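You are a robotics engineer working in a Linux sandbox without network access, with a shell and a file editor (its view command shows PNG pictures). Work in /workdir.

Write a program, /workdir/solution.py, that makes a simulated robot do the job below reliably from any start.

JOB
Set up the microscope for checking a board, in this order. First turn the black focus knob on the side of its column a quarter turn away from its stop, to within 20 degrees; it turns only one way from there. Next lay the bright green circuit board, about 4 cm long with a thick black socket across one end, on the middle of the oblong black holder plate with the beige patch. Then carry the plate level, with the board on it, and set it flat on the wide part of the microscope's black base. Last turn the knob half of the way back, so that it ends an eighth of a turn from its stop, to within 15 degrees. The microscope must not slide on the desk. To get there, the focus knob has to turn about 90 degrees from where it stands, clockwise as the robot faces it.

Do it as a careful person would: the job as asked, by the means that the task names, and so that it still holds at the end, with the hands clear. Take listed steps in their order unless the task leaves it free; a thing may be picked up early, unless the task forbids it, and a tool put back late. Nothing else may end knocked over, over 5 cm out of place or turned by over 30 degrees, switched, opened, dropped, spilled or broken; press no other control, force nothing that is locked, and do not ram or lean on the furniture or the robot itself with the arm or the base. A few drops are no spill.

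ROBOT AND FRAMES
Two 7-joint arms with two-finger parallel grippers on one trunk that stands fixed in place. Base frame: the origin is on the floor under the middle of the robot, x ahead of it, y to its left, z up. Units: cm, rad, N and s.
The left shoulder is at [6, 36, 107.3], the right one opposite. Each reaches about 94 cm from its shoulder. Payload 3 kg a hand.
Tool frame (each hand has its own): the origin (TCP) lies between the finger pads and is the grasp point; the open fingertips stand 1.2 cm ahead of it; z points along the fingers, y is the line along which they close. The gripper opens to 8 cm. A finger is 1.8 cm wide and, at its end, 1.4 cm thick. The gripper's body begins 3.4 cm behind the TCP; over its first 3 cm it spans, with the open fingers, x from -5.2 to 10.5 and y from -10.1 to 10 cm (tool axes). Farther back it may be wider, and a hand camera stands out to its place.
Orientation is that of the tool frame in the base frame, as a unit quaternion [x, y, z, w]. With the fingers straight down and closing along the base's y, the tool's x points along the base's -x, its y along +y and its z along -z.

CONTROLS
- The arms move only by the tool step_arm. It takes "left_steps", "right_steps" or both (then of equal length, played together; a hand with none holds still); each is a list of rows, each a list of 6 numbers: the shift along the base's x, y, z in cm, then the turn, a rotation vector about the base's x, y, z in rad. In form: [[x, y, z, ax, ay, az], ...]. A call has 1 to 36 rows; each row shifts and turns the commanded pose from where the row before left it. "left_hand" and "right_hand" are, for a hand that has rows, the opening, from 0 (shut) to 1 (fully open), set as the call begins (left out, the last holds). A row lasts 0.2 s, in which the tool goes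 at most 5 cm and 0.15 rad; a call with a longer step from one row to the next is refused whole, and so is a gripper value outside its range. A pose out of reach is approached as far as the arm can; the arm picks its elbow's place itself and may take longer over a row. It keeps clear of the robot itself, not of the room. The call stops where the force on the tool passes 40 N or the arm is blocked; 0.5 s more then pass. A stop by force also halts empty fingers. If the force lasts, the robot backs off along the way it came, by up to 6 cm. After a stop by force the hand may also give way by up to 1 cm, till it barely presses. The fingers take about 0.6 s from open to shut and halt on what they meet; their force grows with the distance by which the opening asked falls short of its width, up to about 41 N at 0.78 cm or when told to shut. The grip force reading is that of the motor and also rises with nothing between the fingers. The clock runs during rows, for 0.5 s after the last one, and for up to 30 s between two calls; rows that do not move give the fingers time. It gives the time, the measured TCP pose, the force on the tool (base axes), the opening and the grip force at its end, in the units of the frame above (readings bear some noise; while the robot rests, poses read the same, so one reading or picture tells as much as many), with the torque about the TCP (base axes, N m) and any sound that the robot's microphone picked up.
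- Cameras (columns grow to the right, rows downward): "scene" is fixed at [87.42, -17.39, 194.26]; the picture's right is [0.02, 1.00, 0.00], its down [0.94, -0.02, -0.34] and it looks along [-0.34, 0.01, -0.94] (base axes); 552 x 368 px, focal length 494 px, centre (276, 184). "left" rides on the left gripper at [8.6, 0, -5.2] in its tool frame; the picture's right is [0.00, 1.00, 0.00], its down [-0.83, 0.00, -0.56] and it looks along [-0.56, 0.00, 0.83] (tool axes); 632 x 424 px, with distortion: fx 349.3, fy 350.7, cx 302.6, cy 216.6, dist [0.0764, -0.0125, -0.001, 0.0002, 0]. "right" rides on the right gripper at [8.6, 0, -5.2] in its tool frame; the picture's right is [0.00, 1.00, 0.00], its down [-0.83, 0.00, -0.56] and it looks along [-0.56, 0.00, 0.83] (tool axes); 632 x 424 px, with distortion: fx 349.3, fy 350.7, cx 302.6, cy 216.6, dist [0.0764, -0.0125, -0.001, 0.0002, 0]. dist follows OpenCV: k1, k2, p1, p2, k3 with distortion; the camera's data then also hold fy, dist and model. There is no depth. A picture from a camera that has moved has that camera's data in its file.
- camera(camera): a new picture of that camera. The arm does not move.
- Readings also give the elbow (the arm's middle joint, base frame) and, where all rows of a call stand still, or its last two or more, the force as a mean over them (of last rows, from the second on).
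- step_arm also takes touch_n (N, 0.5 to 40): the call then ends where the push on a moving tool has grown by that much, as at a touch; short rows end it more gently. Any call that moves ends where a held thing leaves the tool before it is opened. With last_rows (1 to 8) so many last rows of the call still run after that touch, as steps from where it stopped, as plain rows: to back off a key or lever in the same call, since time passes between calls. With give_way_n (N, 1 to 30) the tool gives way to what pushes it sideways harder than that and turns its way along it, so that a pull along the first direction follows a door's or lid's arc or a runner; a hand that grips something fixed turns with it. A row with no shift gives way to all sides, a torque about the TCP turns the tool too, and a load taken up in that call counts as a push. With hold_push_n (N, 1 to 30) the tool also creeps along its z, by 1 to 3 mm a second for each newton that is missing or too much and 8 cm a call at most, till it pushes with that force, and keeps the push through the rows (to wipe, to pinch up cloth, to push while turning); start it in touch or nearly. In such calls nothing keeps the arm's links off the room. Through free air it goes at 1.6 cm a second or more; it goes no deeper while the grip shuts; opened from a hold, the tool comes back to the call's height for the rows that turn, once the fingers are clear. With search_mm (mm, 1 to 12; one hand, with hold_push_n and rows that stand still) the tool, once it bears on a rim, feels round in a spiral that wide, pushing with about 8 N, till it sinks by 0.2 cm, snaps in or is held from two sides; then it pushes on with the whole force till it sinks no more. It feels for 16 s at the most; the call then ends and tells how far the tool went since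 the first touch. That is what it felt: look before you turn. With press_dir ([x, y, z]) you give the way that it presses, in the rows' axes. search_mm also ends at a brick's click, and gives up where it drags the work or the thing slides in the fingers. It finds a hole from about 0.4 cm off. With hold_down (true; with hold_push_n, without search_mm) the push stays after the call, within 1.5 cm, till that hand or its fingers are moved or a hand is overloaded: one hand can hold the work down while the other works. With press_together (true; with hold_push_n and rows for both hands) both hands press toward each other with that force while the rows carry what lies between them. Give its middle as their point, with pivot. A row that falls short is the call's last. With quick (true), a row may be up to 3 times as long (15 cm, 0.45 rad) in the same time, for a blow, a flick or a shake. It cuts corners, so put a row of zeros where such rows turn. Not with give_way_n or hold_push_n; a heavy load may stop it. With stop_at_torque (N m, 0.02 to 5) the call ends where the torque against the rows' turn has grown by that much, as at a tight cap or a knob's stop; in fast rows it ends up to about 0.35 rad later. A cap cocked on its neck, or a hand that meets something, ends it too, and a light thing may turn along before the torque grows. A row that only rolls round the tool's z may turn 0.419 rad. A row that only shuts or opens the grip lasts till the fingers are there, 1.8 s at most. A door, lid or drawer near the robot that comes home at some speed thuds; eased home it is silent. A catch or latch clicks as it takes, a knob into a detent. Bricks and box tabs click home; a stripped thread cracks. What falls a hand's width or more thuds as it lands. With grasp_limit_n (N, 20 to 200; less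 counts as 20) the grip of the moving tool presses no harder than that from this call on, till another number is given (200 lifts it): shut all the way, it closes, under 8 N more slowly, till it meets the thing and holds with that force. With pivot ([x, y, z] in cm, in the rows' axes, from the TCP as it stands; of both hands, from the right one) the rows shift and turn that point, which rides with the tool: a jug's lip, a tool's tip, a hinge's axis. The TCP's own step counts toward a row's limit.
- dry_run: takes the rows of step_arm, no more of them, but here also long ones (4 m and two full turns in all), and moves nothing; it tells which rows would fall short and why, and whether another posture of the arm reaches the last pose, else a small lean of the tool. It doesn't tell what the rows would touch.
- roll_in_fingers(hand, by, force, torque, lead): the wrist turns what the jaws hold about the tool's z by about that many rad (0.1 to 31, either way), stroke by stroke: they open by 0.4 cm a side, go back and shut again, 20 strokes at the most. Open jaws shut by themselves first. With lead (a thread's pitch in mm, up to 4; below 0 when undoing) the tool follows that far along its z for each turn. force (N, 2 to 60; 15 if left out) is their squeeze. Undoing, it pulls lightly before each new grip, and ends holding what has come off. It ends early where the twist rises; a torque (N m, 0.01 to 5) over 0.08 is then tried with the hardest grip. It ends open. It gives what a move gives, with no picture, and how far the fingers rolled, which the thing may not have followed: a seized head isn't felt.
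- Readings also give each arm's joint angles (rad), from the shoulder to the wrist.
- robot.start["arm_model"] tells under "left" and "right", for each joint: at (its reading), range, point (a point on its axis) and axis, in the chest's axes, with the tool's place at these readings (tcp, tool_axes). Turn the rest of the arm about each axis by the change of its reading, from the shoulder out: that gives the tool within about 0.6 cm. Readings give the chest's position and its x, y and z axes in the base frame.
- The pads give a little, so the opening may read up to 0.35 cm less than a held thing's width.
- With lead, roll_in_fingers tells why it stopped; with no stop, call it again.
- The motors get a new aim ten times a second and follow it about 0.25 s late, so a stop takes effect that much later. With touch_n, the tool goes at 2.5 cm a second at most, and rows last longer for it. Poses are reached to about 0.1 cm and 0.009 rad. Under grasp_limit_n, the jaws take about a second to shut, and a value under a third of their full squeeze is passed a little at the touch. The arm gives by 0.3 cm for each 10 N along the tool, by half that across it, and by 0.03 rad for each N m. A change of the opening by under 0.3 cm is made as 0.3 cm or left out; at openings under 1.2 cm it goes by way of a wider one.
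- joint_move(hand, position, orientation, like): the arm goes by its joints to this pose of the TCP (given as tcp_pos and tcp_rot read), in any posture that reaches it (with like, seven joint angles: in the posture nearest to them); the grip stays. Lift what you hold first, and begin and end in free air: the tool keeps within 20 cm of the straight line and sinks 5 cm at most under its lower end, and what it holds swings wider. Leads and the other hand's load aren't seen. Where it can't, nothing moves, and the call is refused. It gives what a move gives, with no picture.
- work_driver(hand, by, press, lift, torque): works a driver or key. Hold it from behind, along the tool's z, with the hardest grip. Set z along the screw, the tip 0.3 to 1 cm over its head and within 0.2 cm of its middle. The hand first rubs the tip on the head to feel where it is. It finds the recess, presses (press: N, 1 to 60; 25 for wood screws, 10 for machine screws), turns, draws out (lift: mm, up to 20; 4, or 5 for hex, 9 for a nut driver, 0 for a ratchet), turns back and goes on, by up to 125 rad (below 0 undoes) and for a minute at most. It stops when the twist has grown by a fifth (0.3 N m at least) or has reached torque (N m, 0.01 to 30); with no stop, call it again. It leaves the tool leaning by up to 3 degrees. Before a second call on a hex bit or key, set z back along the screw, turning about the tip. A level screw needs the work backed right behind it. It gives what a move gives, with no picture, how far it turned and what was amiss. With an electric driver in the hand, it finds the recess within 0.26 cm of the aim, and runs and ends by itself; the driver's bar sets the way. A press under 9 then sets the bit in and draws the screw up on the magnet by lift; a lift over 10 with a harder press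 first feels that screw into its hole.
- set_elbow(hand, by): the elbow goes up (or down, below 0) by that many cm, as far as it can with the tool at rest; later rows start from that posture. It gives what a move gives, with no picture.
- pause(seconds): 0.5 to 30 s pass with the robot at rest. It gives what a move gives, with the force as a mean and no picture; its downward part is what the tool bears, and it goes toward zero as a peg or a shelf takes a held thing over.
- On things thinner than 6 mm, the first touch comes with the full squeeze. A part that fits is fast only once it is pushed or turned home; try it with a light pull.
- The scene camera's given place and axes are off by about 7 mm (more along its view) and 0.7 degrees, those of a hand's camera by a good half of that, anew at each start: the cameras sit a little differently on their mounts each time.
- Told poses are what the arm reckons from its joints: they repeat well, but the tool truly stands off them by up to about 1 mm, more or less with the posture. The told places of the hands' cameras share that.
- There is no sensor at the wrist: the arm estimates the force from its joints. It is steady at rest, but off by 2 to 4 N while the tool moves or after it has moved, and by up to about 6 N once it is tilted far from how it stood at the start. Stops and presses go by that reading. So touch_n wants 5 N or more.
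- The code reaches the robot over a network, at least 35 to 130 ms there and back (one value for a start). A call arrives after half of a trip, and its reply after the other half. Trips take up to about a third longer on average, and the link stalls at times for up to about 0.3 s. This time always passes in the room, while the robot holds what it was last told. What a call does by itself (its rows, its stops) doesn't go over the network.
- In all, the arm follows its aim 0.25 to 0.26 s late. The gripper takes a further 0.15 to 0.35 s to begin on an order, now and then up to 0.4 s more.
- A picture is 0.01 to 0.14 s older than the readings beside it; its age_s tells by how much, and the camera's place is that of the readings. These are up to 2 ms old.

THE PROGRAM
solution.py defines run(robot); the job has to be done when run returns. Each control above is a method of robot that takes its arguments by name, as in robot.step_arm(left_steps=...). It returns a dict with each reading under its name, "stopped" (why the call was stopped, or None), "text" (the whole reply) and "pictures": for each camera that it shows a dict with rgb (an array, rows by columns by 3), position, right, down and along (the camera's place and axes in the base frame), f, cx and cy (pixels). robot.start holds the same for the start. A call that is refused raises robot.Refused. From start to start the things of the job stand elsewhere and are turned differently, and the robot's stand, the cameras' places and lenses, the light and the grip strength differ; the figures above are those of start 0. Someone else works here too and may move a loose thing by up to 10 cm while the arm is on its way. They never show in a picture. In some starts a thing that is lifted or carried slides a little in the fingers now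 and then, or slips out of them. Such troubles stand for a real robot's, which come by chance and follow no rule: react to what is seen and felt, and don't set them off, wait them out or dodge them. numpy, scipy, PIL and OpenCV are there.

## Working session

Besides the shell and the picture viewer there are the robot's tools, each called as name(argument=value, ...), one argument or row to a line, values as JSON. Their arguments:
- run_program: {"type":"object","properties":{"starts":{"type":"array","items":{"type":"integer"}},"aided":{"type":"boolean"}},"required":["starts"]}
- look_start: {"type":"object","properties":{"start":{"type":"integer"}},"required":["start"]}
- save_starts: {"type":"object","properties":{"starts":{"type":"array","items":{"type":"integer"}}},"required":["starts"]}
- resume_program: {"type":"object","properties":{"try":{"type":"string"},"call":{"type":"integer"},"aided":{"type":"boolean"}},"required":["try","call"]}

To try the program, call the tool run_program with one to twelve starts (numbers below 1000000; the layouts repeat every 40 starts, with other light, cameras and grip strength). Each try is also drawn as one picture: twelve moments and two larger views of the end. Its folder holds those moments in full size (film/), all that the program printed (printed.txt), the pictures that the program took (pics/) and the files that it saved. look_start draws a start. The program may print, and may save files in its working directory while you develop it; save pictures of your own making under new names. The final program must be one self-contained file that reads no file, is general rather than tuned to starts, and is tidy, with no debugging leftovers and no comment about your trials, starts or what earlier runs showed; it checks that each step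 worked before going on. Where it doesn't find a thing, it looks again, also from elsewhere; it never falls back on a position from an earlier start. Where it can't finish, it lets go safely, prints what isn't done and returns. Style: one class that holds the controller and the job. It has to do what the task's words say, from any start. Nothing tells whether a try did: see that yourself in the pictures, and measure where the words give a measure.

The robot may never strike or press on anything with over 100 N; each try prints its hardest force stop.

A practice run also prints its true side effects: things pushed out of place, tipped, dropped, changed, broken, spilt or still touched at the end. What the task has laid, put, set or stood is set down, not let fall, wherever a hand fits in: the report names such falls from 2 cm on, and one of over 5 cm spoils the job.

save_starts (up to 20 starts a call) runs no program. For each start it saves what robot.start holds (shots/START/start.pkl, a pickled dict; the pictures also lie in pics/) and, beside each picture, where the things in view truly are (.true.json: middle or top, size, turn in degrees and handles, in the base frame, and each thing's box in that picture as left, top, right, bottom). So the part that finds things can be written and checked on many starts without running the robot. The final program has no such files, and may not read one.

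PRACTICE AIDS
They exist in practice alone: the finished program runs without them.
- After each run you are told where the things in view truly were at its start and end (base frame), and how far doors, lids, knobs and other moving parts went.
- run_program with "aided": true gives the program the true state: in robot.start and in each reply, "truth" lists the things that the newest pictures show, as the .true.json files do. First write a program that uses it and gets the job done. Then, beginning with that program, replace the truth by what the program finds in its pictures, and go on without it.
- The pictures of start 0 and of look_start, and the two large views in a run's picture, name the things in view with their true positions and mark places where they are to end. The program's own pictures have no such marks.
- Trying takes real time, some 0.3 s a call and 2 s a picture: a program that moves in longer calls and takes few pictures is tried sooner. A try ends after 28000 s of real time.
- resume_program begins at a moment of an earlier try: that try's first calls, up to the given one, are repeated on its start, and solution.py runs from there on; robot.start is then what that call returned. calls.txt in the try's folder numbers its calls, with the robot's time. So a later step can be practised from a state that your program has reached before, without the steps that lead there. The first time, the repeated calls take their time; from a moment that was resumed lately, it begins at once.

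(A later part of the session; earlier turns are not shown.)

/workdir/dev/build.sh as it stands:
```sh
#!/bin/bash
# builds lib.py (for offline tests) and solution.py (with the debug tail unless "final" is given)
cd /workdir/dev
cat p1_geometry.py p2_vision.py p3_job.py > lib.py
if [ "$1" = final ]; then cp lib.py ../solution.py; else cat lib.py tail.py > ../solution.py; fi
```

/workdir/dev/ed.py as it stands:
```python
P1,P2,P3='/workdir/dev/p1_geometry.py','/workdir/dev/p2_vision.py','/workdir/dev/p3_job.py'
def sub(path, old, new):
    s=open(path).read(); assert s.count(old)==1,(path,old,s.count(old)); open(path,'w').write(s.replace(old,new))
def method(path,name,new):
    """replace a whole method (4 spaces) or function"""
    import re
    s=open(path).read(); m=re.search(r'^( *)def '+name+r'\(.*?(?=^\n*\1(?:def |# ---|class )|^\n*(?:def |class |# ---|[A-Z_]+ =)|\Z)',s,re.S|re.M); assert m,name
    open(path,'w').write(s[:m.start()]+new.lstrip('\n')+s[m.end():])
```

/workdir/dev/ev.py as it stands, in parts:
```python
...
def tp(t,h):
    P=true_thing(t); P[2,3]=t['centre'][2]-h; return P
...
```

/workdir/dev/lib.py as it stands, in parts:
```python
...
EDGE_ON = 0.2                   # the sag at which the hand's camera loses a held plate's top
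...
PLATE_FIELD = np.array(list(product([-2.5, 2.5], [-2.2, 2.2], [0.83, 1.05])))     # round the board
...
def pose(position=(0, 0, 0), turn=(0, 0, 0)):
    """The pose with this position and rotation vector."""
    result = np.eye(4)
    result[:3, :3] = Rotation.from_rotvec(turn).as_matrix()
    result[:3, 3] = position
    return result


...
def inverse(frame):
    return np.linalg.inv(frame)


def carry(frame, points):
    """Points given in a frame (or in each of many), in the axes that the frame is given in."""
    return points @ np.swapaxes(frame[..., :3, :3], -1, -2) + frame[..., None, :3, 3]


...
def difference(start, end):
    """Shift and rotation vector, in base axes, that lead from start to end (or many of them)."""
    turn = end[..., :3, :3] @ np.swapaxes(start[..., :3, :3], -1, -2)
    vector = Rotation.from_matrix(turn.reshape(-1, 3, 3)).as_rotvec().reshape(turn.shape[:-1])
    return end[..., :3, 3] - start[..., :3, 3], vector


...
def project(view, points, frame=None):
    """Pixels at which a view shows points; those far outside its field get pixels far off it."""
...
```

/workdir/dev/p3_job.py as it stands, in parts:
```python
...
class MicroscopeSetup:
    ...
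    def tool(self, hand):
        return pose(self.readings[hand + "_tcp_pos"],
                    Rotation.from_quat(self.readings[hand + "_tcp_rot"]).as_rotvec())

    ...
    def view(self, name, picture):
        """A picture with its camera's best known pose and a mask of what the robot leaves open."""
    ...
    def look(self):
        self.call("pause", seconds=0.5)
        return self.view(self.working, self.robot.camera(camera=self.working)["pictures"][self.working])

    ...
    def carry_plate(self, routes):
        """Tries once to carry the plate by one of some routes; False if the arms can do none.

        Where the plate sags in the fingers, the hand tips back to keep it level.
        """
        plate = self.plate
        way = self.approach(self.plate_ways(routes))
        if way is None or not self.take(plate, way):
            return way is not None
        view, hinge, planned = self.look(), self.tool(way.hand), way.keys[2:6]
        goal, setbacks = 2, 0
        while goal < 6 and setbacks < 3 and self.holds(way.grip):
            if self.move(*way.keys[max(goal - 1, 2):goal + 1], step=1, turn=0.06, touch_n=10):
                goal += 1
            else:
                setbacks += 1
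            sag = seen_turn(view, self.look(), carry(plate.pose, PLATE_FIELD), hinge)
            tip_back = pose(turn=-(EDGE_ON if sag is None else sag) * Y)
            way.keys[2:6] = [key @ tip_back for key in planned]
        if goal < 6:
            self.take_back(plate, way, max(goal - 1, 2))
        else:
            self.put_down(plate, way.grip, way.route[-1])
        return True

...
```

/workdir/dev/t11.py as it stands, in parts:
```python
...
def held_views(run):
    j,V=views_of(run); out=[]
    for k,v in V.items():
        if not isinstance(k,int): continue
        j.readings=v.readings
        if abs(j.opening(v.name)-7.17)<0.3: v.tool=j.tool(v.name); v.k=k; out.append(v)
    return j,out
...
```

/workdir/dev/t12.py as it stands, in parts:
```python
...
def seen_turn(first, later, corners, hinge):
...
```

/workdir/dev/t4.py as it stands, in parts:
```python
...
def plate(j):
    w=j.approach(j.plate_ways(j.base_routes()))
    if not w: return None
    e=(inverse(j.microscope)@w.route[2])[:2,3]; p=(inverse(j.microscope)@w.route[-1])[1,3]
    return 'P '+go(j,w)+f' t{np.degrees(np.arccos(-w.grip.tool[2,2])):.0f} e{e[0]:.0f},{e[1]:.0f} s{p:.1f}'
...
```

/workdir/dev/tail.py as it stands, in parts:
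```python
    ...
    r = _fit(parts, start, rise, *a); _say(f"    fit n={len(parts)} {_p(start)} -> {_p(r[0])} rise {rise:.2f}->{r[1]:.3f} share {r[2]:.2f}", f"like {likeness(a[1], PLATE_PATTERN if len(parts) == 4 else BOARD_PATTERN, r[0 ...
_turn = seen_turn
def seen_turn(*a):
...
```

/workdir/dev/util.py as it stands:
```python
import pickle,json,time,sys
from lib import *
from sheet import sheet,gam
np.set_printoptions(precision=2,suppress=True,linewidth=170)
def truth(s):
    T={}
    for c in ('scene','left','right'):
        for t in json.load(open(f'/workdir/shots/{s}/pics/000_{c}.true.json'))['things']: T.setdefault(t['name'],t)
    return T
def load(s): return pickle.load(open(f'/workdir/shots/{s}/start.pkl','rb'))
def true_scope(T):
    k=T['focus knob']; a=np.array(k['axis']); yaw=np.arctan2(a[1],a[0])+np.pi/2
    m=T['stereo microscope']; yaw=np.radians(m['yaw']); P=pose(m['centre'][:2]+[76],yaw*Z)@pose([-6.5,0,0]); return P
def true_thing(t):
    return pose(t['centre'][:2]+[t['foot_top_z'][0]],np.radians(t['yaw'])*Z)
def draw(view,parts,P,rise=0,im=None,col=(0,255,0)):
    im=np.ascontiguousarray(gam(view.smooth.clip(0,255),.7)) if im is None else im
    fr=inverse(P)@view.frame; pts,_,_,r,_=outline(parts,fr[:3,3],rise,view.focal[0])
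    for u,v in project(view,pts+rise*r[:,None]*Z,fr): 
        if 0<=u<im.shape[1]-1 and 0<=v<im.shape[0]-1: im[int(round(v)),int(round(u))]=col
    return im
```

```bash
cd /workdir/dev && cat p2_vision.py
```

```text
# ---------------------------------------------------------------- shapes of the things

DARK, PLAIN, LIGHT = -1, 0, 1


def lathe(origin, axis, profile, sides=24):
    """Corners of a round body; the profile lists (distance along the axis, radius)."""
    axis = unit(np.array(axis, float))
    across = unit(np.cross(axis, Z if abs(axis[2]) < 0.99 else X))
    angles = np.arange(sides) * 2 * np.pi / sides
    ring = np.outer(np.cos(angles), across) + np.outer(np.sin(angles), np.cross(axis, across))
    return np.vstack([np.add(origin, along * axis) + radius * ring for along, radius in profile])


def slab(corners, bottom, top, radius=0.02, bevel=0.0):
    """Corners of a flat body whose outline runs round these points at some radius."""
    profile = [(bottom, radius - bevel), (bottom + bevel, radius),
               (top - bevel, radius), (top, radius - bevel)]
    return np.vstack([lathe((x, y, 0), Z, profile, 16) for x, y in corners])


def solid(corners, shade, rises=False):
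    """A convex part of a thing, with its faces and the edges between them."""
    hull = ConvexHull(corners)
    face, k = np.divmod(np.arange(hull.neighbors.size), 3)
    edges = np.c_[hull.simplices[face, (k + 1) % 3], hull.simplices[face, (k + 2) % 3],
                  face, hull.neighbors[face, k]]
    return SimpleNamespace(corners=corners, faces=hull.equations, shade=shade, rises=rises,
                           planes=np.unique(hull.equations.round(4), axis=0),
                           edges=edges[edges[:, 2] < edges[:, 3]], middle=corners.mean(0))


def microscope_parts():
    head = (9.31, 0.74, 0)
    fixed = [(np.vstack([slab(lattice([13.57], [-11.88, 11.88]), 0, 1.55, 2.32, 0.2),
                         slab(lattice([-0.81], [-3.05, 3.05]), 0, 1.55, 2.04, 0.2)]), DARK),
             (lathe((0, 0, 0), Z, [(1.5, 2.15), (2.8, 2.15), (3.2, 1.5)]), PLAIN),
             (lathe((0, 0, 0), Z, [(3.2, 1.49), (33.1, 1.49)]), PLAIN)]
    rising = [(slab(lattice([-2.23, 2.23], [-2.23, 2.23]), 17.05, 22.95, 0.3, 0.2), DARK),
              (lathe((0, 0, 20), -Y, [(3.87, 1.87), (4.06, 2.07), (4.6, 2.07), (4.8, 1.87)]), DARK),
              (lathe((0, 0, 20), -Y, [(2.5, 0.95), (3.87, 0.95)]), DARK),
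              (slab(lattice([2.2, 6.5], [-0.96, 1.52]), 18.2, 20.57, 0.2, 0.12), DARK),
              (lathe(head, Z, [(12.6, 4.15), (14.17, 4.15)]), DARK),
              (lathe(head, Z, [(15.33, 3.53), (17.34, 3.53)]), DARK),
              (lathe(head, Z, [(14.17, 3.28), (22.5, 3.28)]), LIGHT),
              (lathe(head, Z, [(22.5, 3.28), (23.2, 3.79), (26.23, 3.79), (27.2, 2.82)]), LIGHT)]
    for side in (-1, 1):
        top, down = (16.12, 0.73 + 3.16 * side, 32.42), (-0.64, -0.06 * side, -0.7)
        rising += [(lathe(top, down, [(0, 1.47), (2.57, 1.47)]), DARK),
                   (lathe(top, down, [(2.57, 1.29), (9.5, 1.29)]), LIGHT)]
    return [solid(*part) for part in fixed] + [solid(*part, rises=True) for part in rising]


def plate_parts():
    length, width, top = PLATE_SIZE
    body = lattice([-1, 1], [-1, 1]) * [length / 2 - 0.6, width / 2 - 0.6]
    strip = lattice([-7.15, -1.47], [-0.73, 2.18])
    patch = [(1.32, 1.83), (4.12, 2.83), (4.76, 0.47), (4.4, -1.17), (2.79, -1.45), (1.37, -0.84)]
    tape = [(0.82, -1.12), (1.37, -0.78), (7.46, -1.14), (8.29, -2.09), (8.32, -3.12), (0.9, -2.78)]
    return [solid(slab(body, 0, top, 0.6, 0.12), DARK)] + [
        solid(slab(corners, top, top + thickness), LIGHT)
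        for corners, thickness in ((strip, 0.02), (patch, 0.06), (tape, 0.04))]


def board_parts():
    card = [(-2.1, 1.87), (1.3, 1.78), (1.43, -1.82), (-1.68, -1.47)]
    socket = SOCKET[:2] + lattice([-0.5, 0.5], [-0.5, 0.5]) * SOCKET_SIZE[:2]
    pads = lattice([-1.33, 0], [-0.4, 1.25])
    return [solid(slab(card, 0, 0.16), PLAIN), solid(slab(socket, 0, SOCKET_SIZE[2]), DARK),
            solid(slab(pads, 0.16, 0.18), LIGHT)]


def loose_thing(name, parts, pattern, size, cell):
    """What is known of the plate or the board; sure tells whether its pose has just been seen."""
    return SimpleNamespace(name=name, parts=parts, pattern=pattern, half=size / 2, cell=cell,
                           corners=np.vstack([part.corners for part in parts]),
                           pose=None, sure=False, misses=[])
MICROSCOPE_PATTERN = [
    ("drab", 1.5, 2, [(x, y) for x, y in lattice(range(0, 16, 3), range(-12, 13, 3))
                      if outside_base(np.array([x, y])) < -1]),
    ("dark", 1.5, 2, [(14, -11), (14, 11), (14, -7), (14, 7), (10, -9), (10, 9), (6, -6), (6, 6),
                      (14.5, 0), (2, -4), (2, 4)]),
    ("desk", 0, 2, [(x, side * (0.64 * x + 9.5)) for x in range(0, 13, 3) for side in (-1, 1)]
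     + [(19, y) for y in range(-12, 13, 6)]),
    ("drab", 13.5, 1, lattice([7, 11.5], [-1.5, 3])),
    ("dark", 20, 1, [(-1, -1), (-1, 1), (1, -1), (1, 1), (0, -3.5), (4, 0)]),
    ("white", 25, 2, lattice([7.5, 9.3, 11], [-1, 0.7, 2.5])),
    ("dark", 31.5, 1.5, [(15.3, -2.4), (15.3, 3.9)]),
    ("drab", 31.5, 0.5, [(0, 0)])]
PLATE_PATTERN = [
    ("grey", 0.8, 2, lattice([-6.3, -4.7, -3.1], [-2.5, -0.8, 0.8, 2.5])),
    ("dark", 0.8, 1, [(6, 0.5), (6, 2.3), (-6, -2.5), (-4, -2.5), (0, 2.8), (-1, -2.8)]),
    ("beige", 0.8, 2.5, [(3, 0), (3.5, 1.3), (3.8, 0), (3, 1), (3, -2), (4.7, -2), (6.3, -2.1)]),
    ("desk", 0.4, 2, np.vstack([lattice(range(-6, 7, 3), [-4.9, 4.9]),
                                lattice([-8.7, 9.2], [-1, 2])]))]
BOARD_PATTERN = [
    ("green", 0.2, 3, [(-1.6, 1.4), (-1.6, 0), (-1.2, -1), (-0.4, -1.1), (0.3, -1.1), (0.3, 0),
                       (0.3, 1.3), (-0.6, 1.5)]),
    ("pale", 0.2, 1, np.vstack([lattice([-1, -0.35], [-0.1, 0.45, 1]), lattice([1], [-0.7, 0.7])])),
    ("grey", 0.6, 1.5, lattice([1.75], [-1, 0, 1.1])),
    ("ground", 0.2, 3, [(-1.7, 2.4), (-0.4, 2.4), (0.9, 2.3), (-1.3, -2.1), (-0.1, -2.2), (1.1, -2.3),
                        (-2.6, 1.5), (-2.4, 0.2), (-2.3, -1.1), (2.9, -1.1), (2.9, 1.2)])]

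# Edges of a dark finger pad: start, end and the way out of the pad, y counted from its inner face.
PAD_EDGES = np.array([[(0.83, 0.952, 0.98), (0.83, 0.954, -0.29), Y],
                      [(0.65, 0.808, -0.41), (-0.75, 0.803, -0.41), Y],
                      [(0.785, 0.1, 1.18), (0.785, 0.65, 1.18), Z],
                      [(-0.83, 0.1, -0.41), (-0.83, 0.55, -0.41), -X]])


# ---------------------------------------------------------------- pictures

def ramp(value, start, end):
    return np.clip((value - start) / (end - start), 0, 1)


def colour_maps(rgb):
    """How well each pixel fits each colour, with the orange desk as the measure of the light."""
    image = cv2.GaussianBlur(rgb.astype(np.float32), (0, 0), 0.7) + 1
    r, g, b = cv2.split(image)
    orange = (r > 90) & (b < 0.6 * r) & (g < 0.75 * r) & (g > 0.42 * r) & (g > b)
    if orange.mean() > 0.02:
        usual = np.array([200, 118, 74], np.float32)
        gain = usual / np.median(image[orange], 0)
        r, g, b = cv2.split(image * np.sqrt(gain * gain.mean()))
    top, low = np.maximum(np.maximum(r, g), b), np.minimum(np.minimum(r, g), b)
    neutral = ramp(top - low - 0.15 * top, 28, 12)
    maps = {"desk": ramp(g / r, 0.86, 0.78) * ramp(r, 60, 90) * ramp(b / r, 0.18, 0.26)
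            * ramp(b / g, 1.05, 0.95) * ramp(g / r, 0.35, 0.45),
            "orange": ramp(g / r, 0.72, 0.68) * ramp(r, 80, 110) * ramp(b / g, 0.9, 0.8),
            "dark": ramp(top, 95, 60) * neutral,
            "grey": ramp(top, 140, 105) * neutral,
            "white": ramp(low, 90, 130) * neutral,
            "drab": neutral,
            "beige": ramp(top, 70, 100) * ramp(g / r, 0.78, 0.86) * ramp(g / r, 1.15, 1.05)
            * ramp(b / g, 0.97, 0.9),
            "green": ramp(g / r, 0.95, 1.15) * ramp(b / g, 0.94, 0.8) * ramp(g, 45, 65)}
    maps["pale"] = (1 - maps["green"]) * ramp(top, 50, 80)
    maps["ground"] = np.maximum(np.maximum(maps["desk"], maps["grey"]), 0.6 * maps["beige"])
    return maps


def project(view, points, frame=None):
    """Pixels at which a view shows points; those far outside its field get pixels far off it."""
    frame = view.frame if frame is None else frame
    seen = (points - frame[:3, 3]) @ frame[:3, :3]
    depth = np.maximum(seen[..., 2], 0.5)
    x, y = seen[..., 0] / depth, seen[..., 1] / depth
    k1, k2, p1, p2, k3 = view.dist
    square = np.minimum(x * x + y * y, 3)
    scale = 1 + square * (k1 + square * (k2 + square * k3))
    pixels = np.stack([x * scale + 2 * p1 * x * y + p2 * (square + 2 * x * x),
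                       y * scale + 2 * p2 * x * y + p1 * (square + 2 * y * y)], -1)
    return np.where(seen[..., 2:] > 0.5, np.clip(pixels, -9, 9) * view.focal + view.centre, -9999)


def sample(image, pixels):
    """An image's values at a table of pixels; zero outside it."""
    return cv2.remap(image, pixels.astype(np.float32), None, cv2.INTER_LINEAR)


def altered(record, **changes):
    return SimpleNamespace(**{**vars(record), **changes})


def without(view, bodies):
    """A view with convex bodies, each given by its corners, taken out of what it shows."""
    mask = view.open.copy()
    for corners in bodies:
        pixels = project(view, corners)
        if pixels.min() > -9999:
            cv2.fillConvexPoly(mask, cv2.convexHull(np.rint(pixels).astype(np.int32)), 0)
    return altered(view, open=mask)


def ground(middle, reach, cell):
    """A square table of points on a level plane round a middle, its rows along x."""
    steps = np.arange(-int(reach / cell), int(reach / cell) + 1) * cell
    return middle + np.stack([*np.meshgrid(steps, steps, indexing="ij"),
                              np.zeros((len(steps),) * 2)], -1)


def colour_at(views, colour, points, unseen):
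    """The mean fit of a colour at a table of points, over the views that show them."""
    total, count = 0.3 * unseen, 0.3
    for view in views:
        pixels = project(view, points)
        shown = sample(view.open, pixels)
        total, count = total + shown * sample(view.colours[colour], pixels), count + shown
    return total / count


def match_pattern(views, pattern, middle, reach, cell):
    """Poses within reach of a middle that look like a pattern, the most alike first."""
    border = int(max(np.hypot(*np.transpose(part[3])).max() for part in pattern) / cell) + 2
    points = ground(middle, reach + border * cell, cell)
    size = len(points) - 2 * border
    layers = [cv2.blur(colour_at(views, colour, points + height * Z, 0.35).astype(np.float32), (3, 3))
              for colour, height, _, _ in pattern]
    yaws = np.radians(np.arange(0, 360, 7.5))
    scores = np.random.default_rng(0).random((len(yaws), size, size), np.float32)
    scores /= 1000      # to break ties
    for score, yaw in zip(scores, yaws):
        turn = pose(turn=yaw * Z)[:2, :2]
        for layer, (_, _, weight, spots) in zip(layers, pattern):
            cells = np.rint(np.array(spots) @ turn.T / cell).astype(int) + border
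            fit = sum(layer[i:i + size, j:j + size] for i, j in cells) / len(cells)
            score += weight * np.log(fit + 0.1)
    nearby = ndimage.maximum_filter(scores, (7, border, border), mode=("wrap", "nearest", "nearest"))
    peaks = np.argwhere(scores == nearby)
    return [pose(points[i + border, j + border], yaws[k] * Z)
            for k, i, j in peaks[np.argsort(-scores[tuple(peaks.T)])[:400]]]


def likeness(views, pattern, frame):
    """How well the colours round a pose fit a pattern, from 0 to 1."""
    fits = [colour_at(views, colour, carry(frame, np.c_[spots, np.full(len(spots), height)])[None],
                      0.35).mean() for colour, height, _, spots in pattern]
    return np.exp(np.average(np.log(np.add(fits, 0.1)), weights=[part[2] for part in pattern])) - 0.1


def first_hit(part, eye, rays):
    """How far rays from an eye go before they meet a part."""
    slope = rays @ part.planes[:, :3].T
    length = -(part.planes[:, :3] @ eye + part.planes[:, 3]) / np.where(slope == 0, 1e-9, slope)
    enter = np.where(slope < 0, length, 0).max(1)
    return np.where(enter < np.where(slope >= 0, length, np.inf).min(1), enter, np.inf)


def outline(parts, eye, rise, focal):
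    """Points on the outlines of a thing's parts that an eye in its frame can see.

    Gives the points, the way along and out of each outline, whether the point rises with the
    head, and whether the picture gets lighter (1) or darker (-1) outward, or either (0).
    """
    found = []
    for part in parts:
        here = eye - part.rises * rise * Z
        front = part.faces[:, :3] @ here + part.faces[:, 3] > 0
        rim = part.edges[front[part.edges[:, 2]] != front[part.edges[:, 3]]]
        start = part.corners[rim[:, 0]]
        span = part.corners[rim[:, 1]] - start
        lengths = focal * np.linalg.norm(unit(start + span - here) - unit(start - here), axis=1)
        marks = np.arange(2, lengths.sum(), 4)
        edge = np.searchsorted(lengths.cumsum(), marks)
        share = 1 - (lengths.cumsum()[edge] - marks) / lengths[edge]
        points, along = start[edge] + share[:, None] * span[edge], unit(span[edge])
        out = unit(np.cross(along, points - here))
        out *= np.sign((out * (points - part.middle)).sum(1))[:, None]
        distance = np.linalg.norm(points - here, axis=1)
        inner, outer = (unit(points - here + side * out * distance[:, None] * 2.5 / focal)
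                        for side in (-1, 1))
        own = np.minimum(first_hit(part, here, inner), distance)
        visible, behind = np.ones(len(points), bool), np.full(len(points), np.inf)
        backdrop = np.full(len(points), 2)
        for other in parts:
            if other is not part:
                there = eye - other.rises * rise * Z
                beside = first_hit(other, there, outer)
                visible &= (first_hit(other, there, inner) > own - 0.02) & (beside > distance - 0.5)
                backdrop[beside < behind] = other.shade
                behind = np.minimum(behind, beside)
        contrast = np.where(part.shade == DARK, 1, np.where(backdrop == DARK, -1, 0))
        found.append(np.c_[points, along, out, np.full(len(points), part.rises), contrast]
                     [visible & (backdrop != part.shade)])
    found = np.vstack(found)
    return found[:, :3], found[:, 3:6], found[:, 6:9], found[:, 9], found[:, 10]


def find_edges(view, frame, points, along, out, contrast, reach):
    """Looks across expected edges for real ones: their pixels, normals, and which were found."""
    pixels = project(view, points, frame)
    tangent = unit(project(view, points + 0.01 * along, frame) - pixels + 1e-9)
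    normal = tangent[:, ::-1] * [1, -1]
    normal *= np.sign(((project(view, points + 0.01 * out, frame) - pixels) * normal).sum(1))[:, None]
    steps = np.arange(-reach - 1, reach + 1.1, 0.5)
    across = pixels[:, None] + normal[:, None] * steps[:, None]
    profile = sum(sample(view.smooth, across + side * tangent[:, None]) for side in (-1.5, 0, 1.5))
    slope = (profile[:, 2:] - profile[:, :-2]) / 3
    fitting = contrast[:, None] * (slope.max(2) + slope.min(2)) >= 0
    strength = np.sqrt((slope ** 2).mean(2)) * fitting * (sample(view.open, across)[:, 1:-1] > 0.99)
    before, peak, after = strength[:, :-2], strength[:, 1:-1], strength[:, 2:]
    merit = ((peak >= before) & (peak > after) & (before > 0) & (after > 0)
             ) * np.minimum(peak, 15 + 0.2 * peak) * np.exp(-(steps[2:-2] / reach) ** 2)
    best = np.arange(len(points)), merit.argmax(1)
    bend = np.minimum(before[best] - 2 * peak[best] + after[best], -1e-6)
    offset = steps[2:-2][best[1]] + 0.25 * np.clip((before[best] - after[best]) / bend, -2, 2)
    return pixels + normal * offset[:, None], normal, (merit[best] > 0) & (peak[best] > 4)


def linearised(misses, values, reach):
    """Normal equations of a robust least squares step for a function that gives misses in pixels."""
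    miss = misses(values)
    slopes = np.stack([misses(values + 1e-4 * step) - miss for step in np.eye(len(values))], 1) / 1e-4
    weights = 0.25 / (1 + (4 * miss / reach) ** 2)
    return slopes.T @ (slopes * weights[:, None]), slopes.T @ (weights * miss), miss


def moved(frame, change):
    return frame @ pose(change[:3], change[3:6])


def fit_shape(parts, start, rise, doubt, views, reaches):
    """Fits a thing's pose and its head's rise to views, each of which may be off by its own doubt.

    doubt is the spread of the first guess: shift and turn in the thing's axes, and rise.
    Edges are sought as far off as the reaches say, one for each round.
    Gives the pose, the rise and the share of the outline in view that lies on an edge.
    """
    prior = np.diag(np.r_[np.array(doubt, float) ** -2, np.zeros(6 * len(views))])
    for k, view in enumerate(views):
        prior[7 + 6 * k:13 + 6 * k, 7 + 6 * k:13 + 6 * k] = np.linalg.inv(view.doubt)
    values = np.zeros(len(prior))
    for distance in reaches:
        matrix, gradient, expected, met = prior.copy(), prior @ values, 20, 0
        for k, view in enumerate(views):
            own = np.r_[:7, 7 + 6 * k:13 + 6 * k]

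            def camera(v):
                return inverse(moved(start, v)) @ moved(view.frame, v[7:])

            frame = camera(values[own])
            points, along, out, rises, contrast = outline(parts, frame[:3, 3], rise + values[6],
                                                          view.focal[0])
            if not len(points):
                continue
            points, lifts = points + rise * rises[:, None] * Z, rises[:, None] * Z
            reach = np.clip(round(distance * view.focal[0]
                                  / np.linalg.norm(points.mean(0) - frame[:3, 3])), 2.5, 24)
            placed = points + values[6] * lifts
            edges, normals, found = find_edges(view, frame, placed, along, out, contrast, reach)

            def misses(v):
                pixels = project(view, points + v[6] * lifts, camera(v))
                return ((pixels - edges) * normals).sum(1)[found]

            square, slope, miss = linearised(misses, values[own], reach)
            matrix[np.ix_(own, own)] += square
            gradient[own] += slope
            expected += (sample(view.open, project(view, placed, frame)[None]) > 0.99).sum()
            met += (np.abs(miss) < 1.3).sum()
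        values -= np.linalg.solve(matrix, gradient)
    return moved(start, values), rise + values[6], met / expected


def fit_mount(views, mount):
    """A hand camera's true pose in the tool's frame and its doubt, from the open fingers' pads."""
    shares = np.linspace(0, 1, 9)[:, None]
    points = np.vstack([start + shares * (end - start) for start, end, _ in PAD_EDGES])
    along = np.repeat(unit(PAD_EDGES[:, 1] - PAD_EDGES[:, 0]), len(shares), 0)
    points, along, out = (np.vstack([side, side * [1, -1, 1]]) for side in (
        points + FULL_OPENING / 2 * Y, along, np.repeat(PAD_EDGES[:, 2], len(shares), 0)))
    shades = [np.log(view.smooth.mean(2) + 20) for view in views]

    def merits(shifts):
        seen = points - (shifts @ mount[:3, :3].T)[:, None]
        inner, outer = (project(views[0], seen + side * out, mount) for side in (-0.09, 0.09))
        shown = np.maximum(inner[..., 1], outer[..., 1]) < len(shades[0]) - 2
        steps = sum(np.clip(sample(shade, outer) - sample(shade, inner), -0.5, 0.8) for shade in shades)
        return (steps * shown).sum(1) / (shown.sum(1) + 15)

    shifts = lattice(*[np.arange(-1.2, 1.21, 0.08)] * 2, np.arange(-1.8, 1.81, 0.15))
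    best = np.concatenate([merits(some) for some in np.array_split(shifts, 30)]).argmax()
    values = np.r_[shifts[best], 0, 0, 0]
    prior = np.diag(np.array([0.3, 0.3, 0.5, 0.005, 0.005, 0.005]) ** -2)
    for reach in (6, 5, 4, 3, 2.5):
        matrix, gradient = prior.copy(), prior @ values
        for view in views:
            edges, normals, found = find_edges(view, moved(mount, values), points, along, out,
                                               np.ones(len(points)), reach)
            square, slope, _ = linearised(
                lambda v: ((project(view, points, moved(mount, v)) - edges) * normals).sum(1)[found],
                values, reach)
            matrix, gradient = matrix + square / len(views), gradient + slope / len(views)
        values = values - np.linalg.solve(matrix, gradient)
    return moved(mount, values), np.linalg.inv(matrix)


def seen_turn(first, later, corners, hinge):
    """By what angle a body has turned about a hinge's y axis, in two views that move with the hinge.

    The body and the hinge are given as they were in the first view; None if the body is lost.
    """
    pixels = project(first, corners)
    size = first.open.shape[::-1]
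    (left, top), (right, bottom) = np.clip([pixels.min(0), pixels.max(0)], 0, size).astype(int)
    if min(right - left, bottom - top) < 8:
        return None
    patch = first.smooth[top:bottom, left:right]
    scores = cv2.matchTemplate(later.smooth, patch, cv2.TM_CCOEFF_NORMED)
    rows, columns = np.indices(scores.shape)
    scores[(np.abs(columns - left) > 20) | (np.abs(rows - top) > 30)] = 0
    _, best, _, corner = cv2.minMaxLoc(scores)
    turned = project(first, carry(hinge @ pose(turn=0.1 * Y) @ inverse(hinge), corners))
    rate = (turned - pixels).mean(0) / 0.1
    return np.subtract(corner, (left, top)) @ rate / (rate @ rate) if best > 0.6 else None


def stereo_points(first, second):
    """Points on everything but the bare desk that two views side by side both show."""
    line = second.frame[:3, 3] - first.frame[:3, 3]
    if line @ first.frame[:3, 0] < 0:
        return stereo_points(second, first)
    down = unit(np.cross(first.frame[:3, 2], line))
    axes = np.stack([unit(line), down, np.cross(unit(line), down)])
    focal, (rows, columns), spare = first.focal[0], first.open.shape, 128
    u, v = np.meshgrid(np.arange(-spare, columns) - first.centre[0], np.arange(rows) - first.centre[1])
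    rays = np.stack([u / focal, v / focal, np.ones_like(u)], -1) @ axes
    pixels = [project(view, view.frame[:3, 3] + 10 * rays) for view in (first, second)]
    images = [sample(view.smooth, p).astype(np.uint8) for view, p in zip((first, second), pixels)]
    matcher = cv2.StereoSGBM_create(16, spare - 16, 5, P1=600, P2=4800, disp12MaxDiff=1,
                                    uniquenessRatio=12, speckleWindowSize=120, speckleRange=1,
                                    mode=cv2.STEREO_SGBM_MODE_HH)
    disparity = matcher.compute(*images) / 16
    partner = np.stack(np.meshgrid(np.arange(u.shape[1]), np.arange(rows)), -1) \
        - disparity[..., None] * [1, 0]
    usable = [sample(view.open * (1 - view.colours["desk"]), p)
              for view, p in zip((first, second), pixels)]
    good = (disparity >= 16) & (usable[0] > 0.9) & (sample(usable[1], partner) > 0.9)
    return first.frame[:3, 3] + rays[good] * (focal * np.linalg.norm(line) / disparity[good])[:, None]


def fit_desk(views, height):
    """The orange desk top's middle, x along it and y away from the robot, and its half size."""
    points = ground(np.array([55, 0, height]), 110, 1.0)
    orange = np.max([sample(view.open * view.colours["orange"], project(view, points))
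                     for view in views], 0) > 0.5
    orange = ndimage.binary_opening(orange, iterations=2)
    if not orange.any():
        raise RuntimeError("the desk is not in sight")
    patches = ndimage.label(ndimage.binary_dilation(orange, iterations=5))[0]
    top = points[orange & (patches == np.bincount(patches[orange]).argmax())]
    middle, size, degrees = cv2.minAreaRect(top[:, :2].astype(np.float32))
    desk = pose([*middle, height], np.radians(degrees + 90 * (size[0] < size[1])) * Z)
    if desk[:2, 1] @ middle < 0:
        desk = desk @ pose(turn=np.pi * Z)
    return desk, np.array([max(size), min(size)]) / 2


def clutter_distances(points, bare):
    """Distances from what stands on the desk, on a 1 cm grid, from points on its surfaces.

    Points over a well surrounded bare part of the desk are taken for mistakes.
    """
    counts = np.zeros((*bare.shape, 45))
    cells = np.rint(points[points[:, 2] > 1.8]).astype(int)
    np.add.at(counts, tuple(cells[((cells >= 0) & (cells < counts.shape)).all(1)].T), 1)
    counts[ndimage.binary_erosion(bare)] = 0
    surfaces = (counts >= 4) & (ndimage.uniform_filter(counts, 3) * 27 >= 60)
    filled = np.maximum.accumulate(surfaces[..., ::-1], 2)[..., ::-1]
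    if not filled.any():
        return np.full(counts.shape, 99.0)
    return ndimage.distance_transform_edt(~filled) - 0.6
```

```bash
cd /workdir/dev && cat t11.py; cat t12.py; cat odd.sh; cat short.sh; cat fin.py; ls ../runs | tail -40; awk 'length>104 {print FILENAME": "FNR": "length}' p1_geometry.py p2_vision.py p3_job.py
```

```text
from ev import *
import lib
def held_views(run):
    j,V=views_of(run); out=[]
    for k,v in V.items():
        if not isinstance(k,int): continue
        j.readings=v.readings
        if abs(j.opening(v.name)-7.17)<0.3: v.tool=j.tool(v.name); v.k=k; out.append(v)
    return j,out
if __name__=='__main__':
    ims=[]
    for run in sys.argv[1:]:
        j,H=held_views(run)
        for v in H[:2]:
            print(run,v.k,{n[:5]:(t['centre'],t.get('tilt')) for n,t in v.truth.items() if n in('green test board','black board holder')})
            ims.append(gam(v.rgb,.7))
    sheet(ims,2,'/workdir/pics/v.png')
from t11 import *
def seen_turn(first, later, corners, hinge):
    pixels = project(first, corners)
    (left, top), (right, bottom) = np.clip([pixels.min(0), pixels.max(0)], 0, first.open.shape[::-1]).astype(int)
    if min(right - left, bottom - top) < 8:
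        return None
    scores = cv2.matchTemplate(later.smooth, first.smooth[top:bottom, left:right], cv2.TM_CCOEFF_NORMED)
    rows, columns = np.indices(scores.shape)
    scores[(np.abs(columns - left) > 20) | (np.abs(rows - top) > 35)] = 0
    _, best, _, corner = cv2.minMaxLoc(scores)
    rate = (project(first, carry(hinge @ pose(turn=0.1 * Y) @ inverse(hinge), corners)) - pixels).mean(0) / 0.1
    return round(float(np.degrees(np.subtract(corner, (left, top)) @ rate / (rate @ rate))),1), round(best,2), (int(left),int(right),int(top),int(bottom)), tuple(int(x) for x in np.subtract(corner,(left,top)))
def one(run):
    j,H=held_views(run); out=[]
    if len(H)<2 or 'black board holder' not in H[0].truth: return out
    a,b=H[:2]; P=tp(a.truth['black board holder'],.5)
    for name,c in (('mid',lattice([-2.5,2.5],[-2.2,2.2],[.76,1.0])),('wide',lattice([-3.5,3.5],[-2.2,2.2],[.76]))):
        out.append(f"{run} {name} {seen_turn(a,b,carry(P,c),a.tool)} true tilts {a.truth['black board holder'].get('tilt')} {b.truth.get('black board holder',{}).get('tilt')}")
    return out
if __name__=='__main__':
    with mp.Pool(2) as p: print('\n'.join(sum(p.map(one,sys.argv[1:],1),[])))
#!/bin/bash
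# only the lines that show trouble
for r in "$@"; do for f in /workdir/runs/$(printf %03d ${r%_*})_start${r#*_}; do echo "== $(basename $f)"
grep "False\|REFUSED\|NONE\|stopped\|Error\|^make_room\|^in hand" $f/log.txt | grep -v "touch_n': 6" | sed 's/the force on the tool changed.*/touch/; s/np.float64//g; s/ cpu=[0-9.]*//' | cut -c1-170 | head -${N:-12}; done; done
#!/bin/bash
# compact log of a try
f=/workdir/runs/$(printf %03d ${1%_*})_start${1#*_}; echo "== $f"
grep -v "^route\|^    fit\|n=84\|n=528\|^  \[[0-9]*\] pic.*" $f/log.txt | sed 's/the force on the tool changed.*/touch/; s/np.float64//g; s/ first \[.*\] x \[[^]]*\]//' | cut -c1-${2:-210}
"""final true offsets from the last truth in each aided try"""
from replay import *
import os
for g in sys.argv[1:]:
  for f in sorted(glob.glob(f'/workdir/runs/{g}/calls.pkl')):
    d=pickle.load(open(f,'rb')); L={}
    for n,k,r in d['calls']:
        if n=='camera':
            T=r.get('truth') or []; T=T['things'] if isinstance(T,dict) else T
            L.update({t['name']:t for t in T})
    if 'green test board' not in L: continue
    P,B=true_thing(L['black board holder']),true_thing(L['green test board']); M=true_scope(truth(int(f.split('start')[1].split('/')[0])%40))
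    print(os.path.dirname(f)[-12:],'board in plate',(inverse(P)@B)[:2,3],'tilt',L['green test board']['tilt'],'plate in scope',(inverse(M)@P)[:2,3],'%.0f'%np.degrees(heading(inverse(M)@P)),'tilt',L['black board holder']['tilt'])
008_start28
009_start28
010_start0
010_start13
010_start14
010_start22
010_start4
010_start5
011_start0
011_start11
011_start15
011_start17
011_start26
011_start34
011_start36
011_start4
011_start7
011_start9
012_start1
012_start10
012_start12
012_start16
012_start18
012_start19
012_start2
012_start20
012_start3
012_start36
012_start6
012_start8
013_start12
013_start19
013_start20
013_start21
013_start23
013_start24
013_start25
013_start27
013_start29
013_start30
p1_geometry.py: 215: 106
p3_job.py: 428: 105
p3_job.py: 593: 105
p3_job.py: 613: 105
p3_job.py: 615: 106
p3_job.py: 719: 108
```

```bash
cd /workdir/dev && cat replay.py | head -60; cat ev.py | head -60; grep -h "sag" ../runs/01[23]_*/log.txt | sort | uniq -c | sort -rn | head -30
```

```text
from util import *
import glob
def rundir(n): a,b=str(n).split('_'); return f'/workdir/runs/{int(a):03d}_start{b}'
def record(n): return pickle.load(open(rundir(n)+'/calls.pkl','rb'))
def views_of(n,upto=10**9):
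    """job with calibrated mounts and {call number: view} for a recorded try"""
    d=record(n); j=MicroscopeSetup(SimpleNamespace(start=d['start'])); V={}
    for c,p in d['start']['pictures'].items(): V[c]=j.view(c,p)
    for i,(name,k,r) in enumerate(d['calls'][:upto],1):
        if not isinstance(r,dict): continue
        if name=='camera':
            v=V[i]=j.view(k['camera'],r['pictures'][k['camera']]); v.rgb=r['pictures'][k['camera']]['rgb']; v.name=k['camera']; v.readings=j.readings
            T=r.get('truth') or []; T=T['things'] if isinstance(T,dict) else T; v.truth={t['name']:t for t in T}
        elif 'left_tcp_pos' in r: j.readings=r
    return j,V
"""evaluate locate on recorded views: python ev.py 'glob' -> ev.pkl rows"""
from replay import *
import os,multiprocessing as mp
def tp(t,h):
    P=true_thing(t); P[2,3]=t['centre'][2]-h; return P
def scope(T):
    P=true_scope(T); return P
def one(run):
    j,V=views_of(run); s=int(run.split('_')[1])%40; T0=truth(s)
    j.desk,j.desk_half=fit_desk([V[c] for c in('scene','left','right')],76); j.microscope=true_scope(T0); j.desk_height=75.87; j.microscope[2,3]=75.87; rows=[]
    for k,v in V.items():
        if not isinstance(k,int): continue
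        T=v.truth; j.rise=(T.get('focus knob',{}).get('now',90))/60
        tr={}
        if 'black board holder' in T: tr['p']=tp(T['black board holder'],0.5)
        if 'green test board' in T: tr['b']=tp(T['green test board'],0.37)
        for key,th in (('p',j.plate),('b',j.board)):
            if key not in tr: continue
            P=tr[key]; vv=j.without_microscope(v)
            if sample(vv.open,project(v,carry(P,lattice([-.5,.5],[-.5,.5],[.5])*[*th.half,1])[None])).mean()<0.9: continue
            j.plate.pose=tr.get('p'); j.board.pose=tr.get('b')
            held=abs(P[2,3]-j.support(th,P[:3,3])[0])>0.6
            if held: continue
            eye=(inverse(P)@v.frame)[:3,3]; d=np.linalg.norm(eye); el=np.degrees(np.arcsin(eye[2]/d))
            where='base' if j.on_base(P[:3,3]) else 'plate' if key=='b' and P[2,3]>76.4 else 'desk'
            w=[without(vv,[carry(j.board.pose,j.board.corners)])] if key=='p' and j.board.pose is not None else [vv]
            pat=th.pattern
            F,_,sh=fit_shape(th.parts,P,0,[1,1,.15,.02,.02,.2,1],w,np.geomspace(1,.1,9)); lk=likeness(w,pat,F)
            fl=P@pose([-0.55 if key=='b' else 0,0,0],np.pi*Z); F2,_,sh2=fit_shape(th.parts,fl,0,[1,1,.15,.02,.02,.2,1],w,np.geomspace(1,.1,9)); lk2=likeness(w,pat,F2)
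            th.pose=None; ok=j.locate(th,[v],P[:3,3]*[1,1,0]+[2,-3,j.support(th,P[:3,3])[0]],12)
            e=(inverse(P)@th.pose) if ok else None
            rows.append(dict(run=run,k=k,key=key,where=where,d=d,el=el,sh=sh,lk=lk,sh2=sh2,lk2=lk2,ok=bool(ok),err=e[:3,3] if ok else np.full(3,np.nan),yaw=np.degrees(heading(e)) if ok else np.nan))
    return rows
def report(R):
    for key,where,near in product('pb',('desk','plate','base'),(0,1,2)):
        r=[x for x in R if x['key']==key and x['where']==where and (0 if x['d']>35 else 1 if x['el']>25 else 2)==near]
        if not r: continue
        g=lambda n: np.array([x[n] for x in r]); q=lambda a: '%.2f/%.2f/%.2f'%tuple(np.percentile(a,[0,10,50])); Q=lambda a: '%.2f/%.2f'%tuple(np.percentile(a,[50,100]))
        ok=g('ok'); bad=ok&((np.linalg.norm(g('err')[:,:2],axis=1)>1.3)|(np.abs(g('yaw'))>10)); good=ok&~bad
        print(key,where,['far','near','graze'][near],len(r),'sh',q(g('sh')),'lk',q(g('lk')),'flip sh',Q(g('sh2')),'lk',Q(g('lk2')),'| miss',(~ok).sum(),'wrong',bad.sum(),'err',g('err')[good].mean(0),'sd',g('err')[good].std(0),'yaw %.1f'%g('yaw')[good].std(),[(x['run'],x['k']) for x,b in zip(r,~good) if b][:3])
if __name__=='__main__':
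    runs=[os.path.basename(os.path.dirname(f)).replace('_start','_').lstrip('0') for g in sys.argv[1:] for f in sorted(glob.glob(f'/workdir/runs/{g}/calls.pkl'))]
    with mp.Pool(2) as p: R=sum(p.map(one,runs,1),[])
    pickle.dump(R,open('ev.pkl','wb')); report(R)
     67 sag 0.0
     10 in hand sag None
      9 sag 0.4
      5 in hand sag 4.7
      3 sag -0.0
      2 in hand sag 4.4
      1 sag 0.8
      1 sag 0.3
      1 in hand sag 4.3
      1 in hand sag 4.2
      1 in hand sag 4.0
      1 in hand sag 3.8
      1 in hand sag 2.8
      1 in hand sag 2.2
```

```bash
cd /workdir/dev && cat > t14.py <<'EOF'
from t12 import *
def one(run):
    j,H=held_views(run); out=[]; ref=None; last=-99
    for v in H:
        if 'black board holder' not in v.truth: out.append(f"{run} {v.k} no truth"); continue
        t=v.truth['black board holder']
        if ref is None or v.k-last>4: ref=v; P=tp(t,.5); last=v.k; continue
        last=v.k
        hand=np.degrees((difference(np.eye(4),pose(turn=[0,0,0]))[1])[0])
        lean=np.degrees(np.arccos(-v.tool[2,2]))-np.degrees(np.arccos(-ref.tool[2,2]))
        r=seen_turn(ref,v,carry(P,PLATE_FIELD),ref.tool)
        if r is None or r[1]<0.85 or abs(r[0])>1: out.append(f"{run} {v.k} {r[:2] if r else None} true tilt {t.get('tilt')} hand tipped {lean:.1f}")
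    return out
if __name__=='__main__':
    runs=[os.path.basename(os.path.dirname(f)).replace('_start','_').lstrip('0') for g in sys.argv[1:] for f in sorted(glob.glob(f'/workdir/runs/{g}/calls.pkl'))]
    with mp.Pool(2) as p: print('\n'.join(sum(p.map(one,runs,1),[])))
EOF
OMP_NUM_THREADS=1 timeout 550 python t14.py '012_*' '013_*'
```

```text
12_1 116 (0.0, 0.68) true tilt 1 hand tipped 0.1
12_1 119 (0.0, 0.68) true tilt 0 hand tipped -0.2
12_1 122 (0.0, 0.67) true tilt 1 hand tipped 0.1
12_10 137 (0.3, 0.82) true tilt 1 hand tipped 0.5
12_12 251 (0.0, 0.84) true tilt 0 hand tipped 0.2
12_20 184 (9.8, 0.67) true tilt 13 hand tipped -0.5
12_20 187 (-12.7, 0.67) true tilt 12 hand tipped -1.2
12_20 190 (10.6, 0.52) true tilt 12 hand tipped -0.8
12_20 250 (4.0, 0.93) true tilt 5 hand tipped 0.4
12_20 253 (4.0, 0.96) true tilt 2 hand tipped 3.5
12_36 116 (2.1, 0.8) true tilt 1 hand tipped 0.8
12_8 94 (0.0, 0.82) true tilt 0 hand tipped 0.1
13_12 94 (4.6, 0.7) true tilt 4 hand tipped 0.8
13_12 97 (4.9, 0.84) true tilt 1 hand tipped 5.8
13_12 100 (4.9, 0.83) true tilt 1 hand tipped 5.3
13_20 92 (4.8, 0.81) true tilt 6 hand tipped -0.6
13_20 95 (5.1, 0.83) true tilt 2 hand tipped 3.6
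13_20 98 (5.1, 0.78) true tilt 2 hand tipped 3.9
13_21 87 (9.7, 0.58) true tilt 13 hand tipped 0.1
13_21 90 (-3.1, 0.46) true tilt 12 hand tipped 11.5
13_21 149 (4.3, 0.49) true tilt 6 hand tipped -0.6
13_21 152 (4.3, 0.8) true tilt 1 hand tipped 4.4
13_21 155 (4.3, 0.8) true tilt 1 hand tipped 4.2
13_27 95 (0.0, 0.82) true tilt 0 hand tipped 0.5
13_29 138 (4.0, 0.81) true tilt 4 hand tipped -0.2
```

```bash
cd /workdir/dev && cat > e1.py <<'EOF'
from ed import *
method(P2,'seen_turn','''
def seen_sag(first, later, corners, hinge):
    """By what angle a body has sunk about a hinge's y axis, in two views that move with the hinge.

    The body and the hinge are given as they were in the first view.
    """
    pixels = project(first, corners)
    size = first.open.shape[::-1]
    (left, top), (right, bottom) = np.clip([pixels.min(0), pixels.max(0)], 0, size).astype(int)
    patch = first.smooth[top:bottom, left:right]
    scores = cv2.matchTemplate(later.smooth, patch, cv2.TM_CCOEFF_NORMED)
    rows, columns = np.indices(scores.shape)
    turned = project(first, carry(hinge @ pose(turn=0.1 * Y) @ inverse(hinge), corners))
    sags = 0.1 * (rows - top) / (turned - pixels)[:, 1].mean()
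    scores[(np.abs(columns - left) > 20) | (sags < -0.05) | (sags > EDGE_ON)] = 0
    return sags.flat[scores.argmax()] if scores.max() > 0.45 else EDGE_ON
''')
sub(P3,'''            sag = seen_turn(view, self.look(), carry(plate.pose, PLATE_FIELD), hinge)
            tip_back = pose(turn=-(EDGE_ON if sag is None else sag) * Y)
            way.keys[2:6] = [key @ tip_back for key in planned]
''','''            sag = seen_sag(view, self.look(), carry(plate.pose, PLATE_FIELD), hinge)
            way.keys[2:6] = [key @ pose(turn=-sag * Y) for key in planned]
''')
s=open('tail.py').read().replace('_turn = seen_turn','_turn = seen_sag').replace('def seen_turn','def seen_sag'); open('tail.py','w').write(s)
EOF
python e1.py && ./build.sh && cat > t14.py <<'EOF'
from t11 import *
def one(run):
    j,H=held_views(run); out=[]; ref=None; last=-99
    for v in H:
        if 'black board holder' not in v.truth: out.append(f"{run} {v.k} no truth"); continue
        t=v.truth['black board holder']
        if ref is None or v.k-last>4: ref=v; P=tp(t,.5); last=v.k; px=project(ref,carry(P,PLATE_FIELD)); out.append(f"box {np.ptp(px,axis=0).round()} {px.min(0).round()} lean {np.degrees(np.arccos(-ref.tool[2,2])):.0f}"); continue
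        last=v.k
        lean=np.degrees(np.arccos(-v.tool[2,2]))-np.degrees(np.arccos(-ref.tool[2,2]))
        r=np.degrees(seen_sag(ref,v,carry(P,PLATE_FIELD),ref.tool))
        if abs(r)>1 or t.get('tilt')>2: out.append(f"{run} {v.k} {r:.1f} true tilt {t.get('tilt')} hand tipped {lean:.1f}")
    return out
if __name__=='__main__':
    runs=[os.path.basename(os.path.dirname(f)).replace('_start','_').lstrip('0') for g in sys.argv[1:] for f in sorted(glob.glob(f'/workdir/runs/{g}/calls.pkl'))]
    with mp.Pool(2) as p: L=sum(p.map(one,runs,1),[])
    print('\n'.join([l for l in L if l[0]!='b']+sorted({l[-7:]:l for l in L if l[0]=='b'}.values())))
EOF
OMP_NUM_THREADS=1 timeout 550 python t14.py '012_*' '013_*'
```

```text
12_20 184 9.8 true tilt 13 hand tipped -0.5
12_20 187 9.8 true tilt 12 hand tipped -1.2
12_20 190 10.6 true tilt 12 hand tipped -0.8
12_20 250 4.0 true tilt 5 hand tipped 0.4
12_20 253 4.0 true tilt 2 hand tipped 3.5
12_36 116 2.1 true tilt 1 hand tipped 0.8
13_12 94 4.6 true tilt 4 hand tipped 0.8
13_12 97 4.9 true tilt 1 hand tipped 5.8
13_12 100 4.9 true tilt 1 hand tipped 5.3
13_20 92 4.8 true tilt 6 hand tipped -0.6
13_20 95 5.1 true tilt 2 hand tipped 3.6
13_20 98 5.1 true tilt 2 hand tipped 3.9
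13_21 87 9.7 true tilt 13 hand tipped 0.1
13_21 90 -2.8 true tilt 12 hand tipped 11.5
13_21 149 4.3 true tilt 6 hand tipped -0.6
13_21 152 4.3 true tilt 1 hand tipped 4.4
13_21 155 4.3 true tilt 1 hand tipped 4.2
13_29 138 4.0 true tilt 4 hand tipped -0.2
box [122.  17.] [239. 381.] lean 26
box [123.  35.] [232. 387.] lean 22
box [125.  24.] [235. 364.] lean 24
box [126.  33.] [237. 389.] lean 18
box [131.  20.] [245. 375.] lean 25
```

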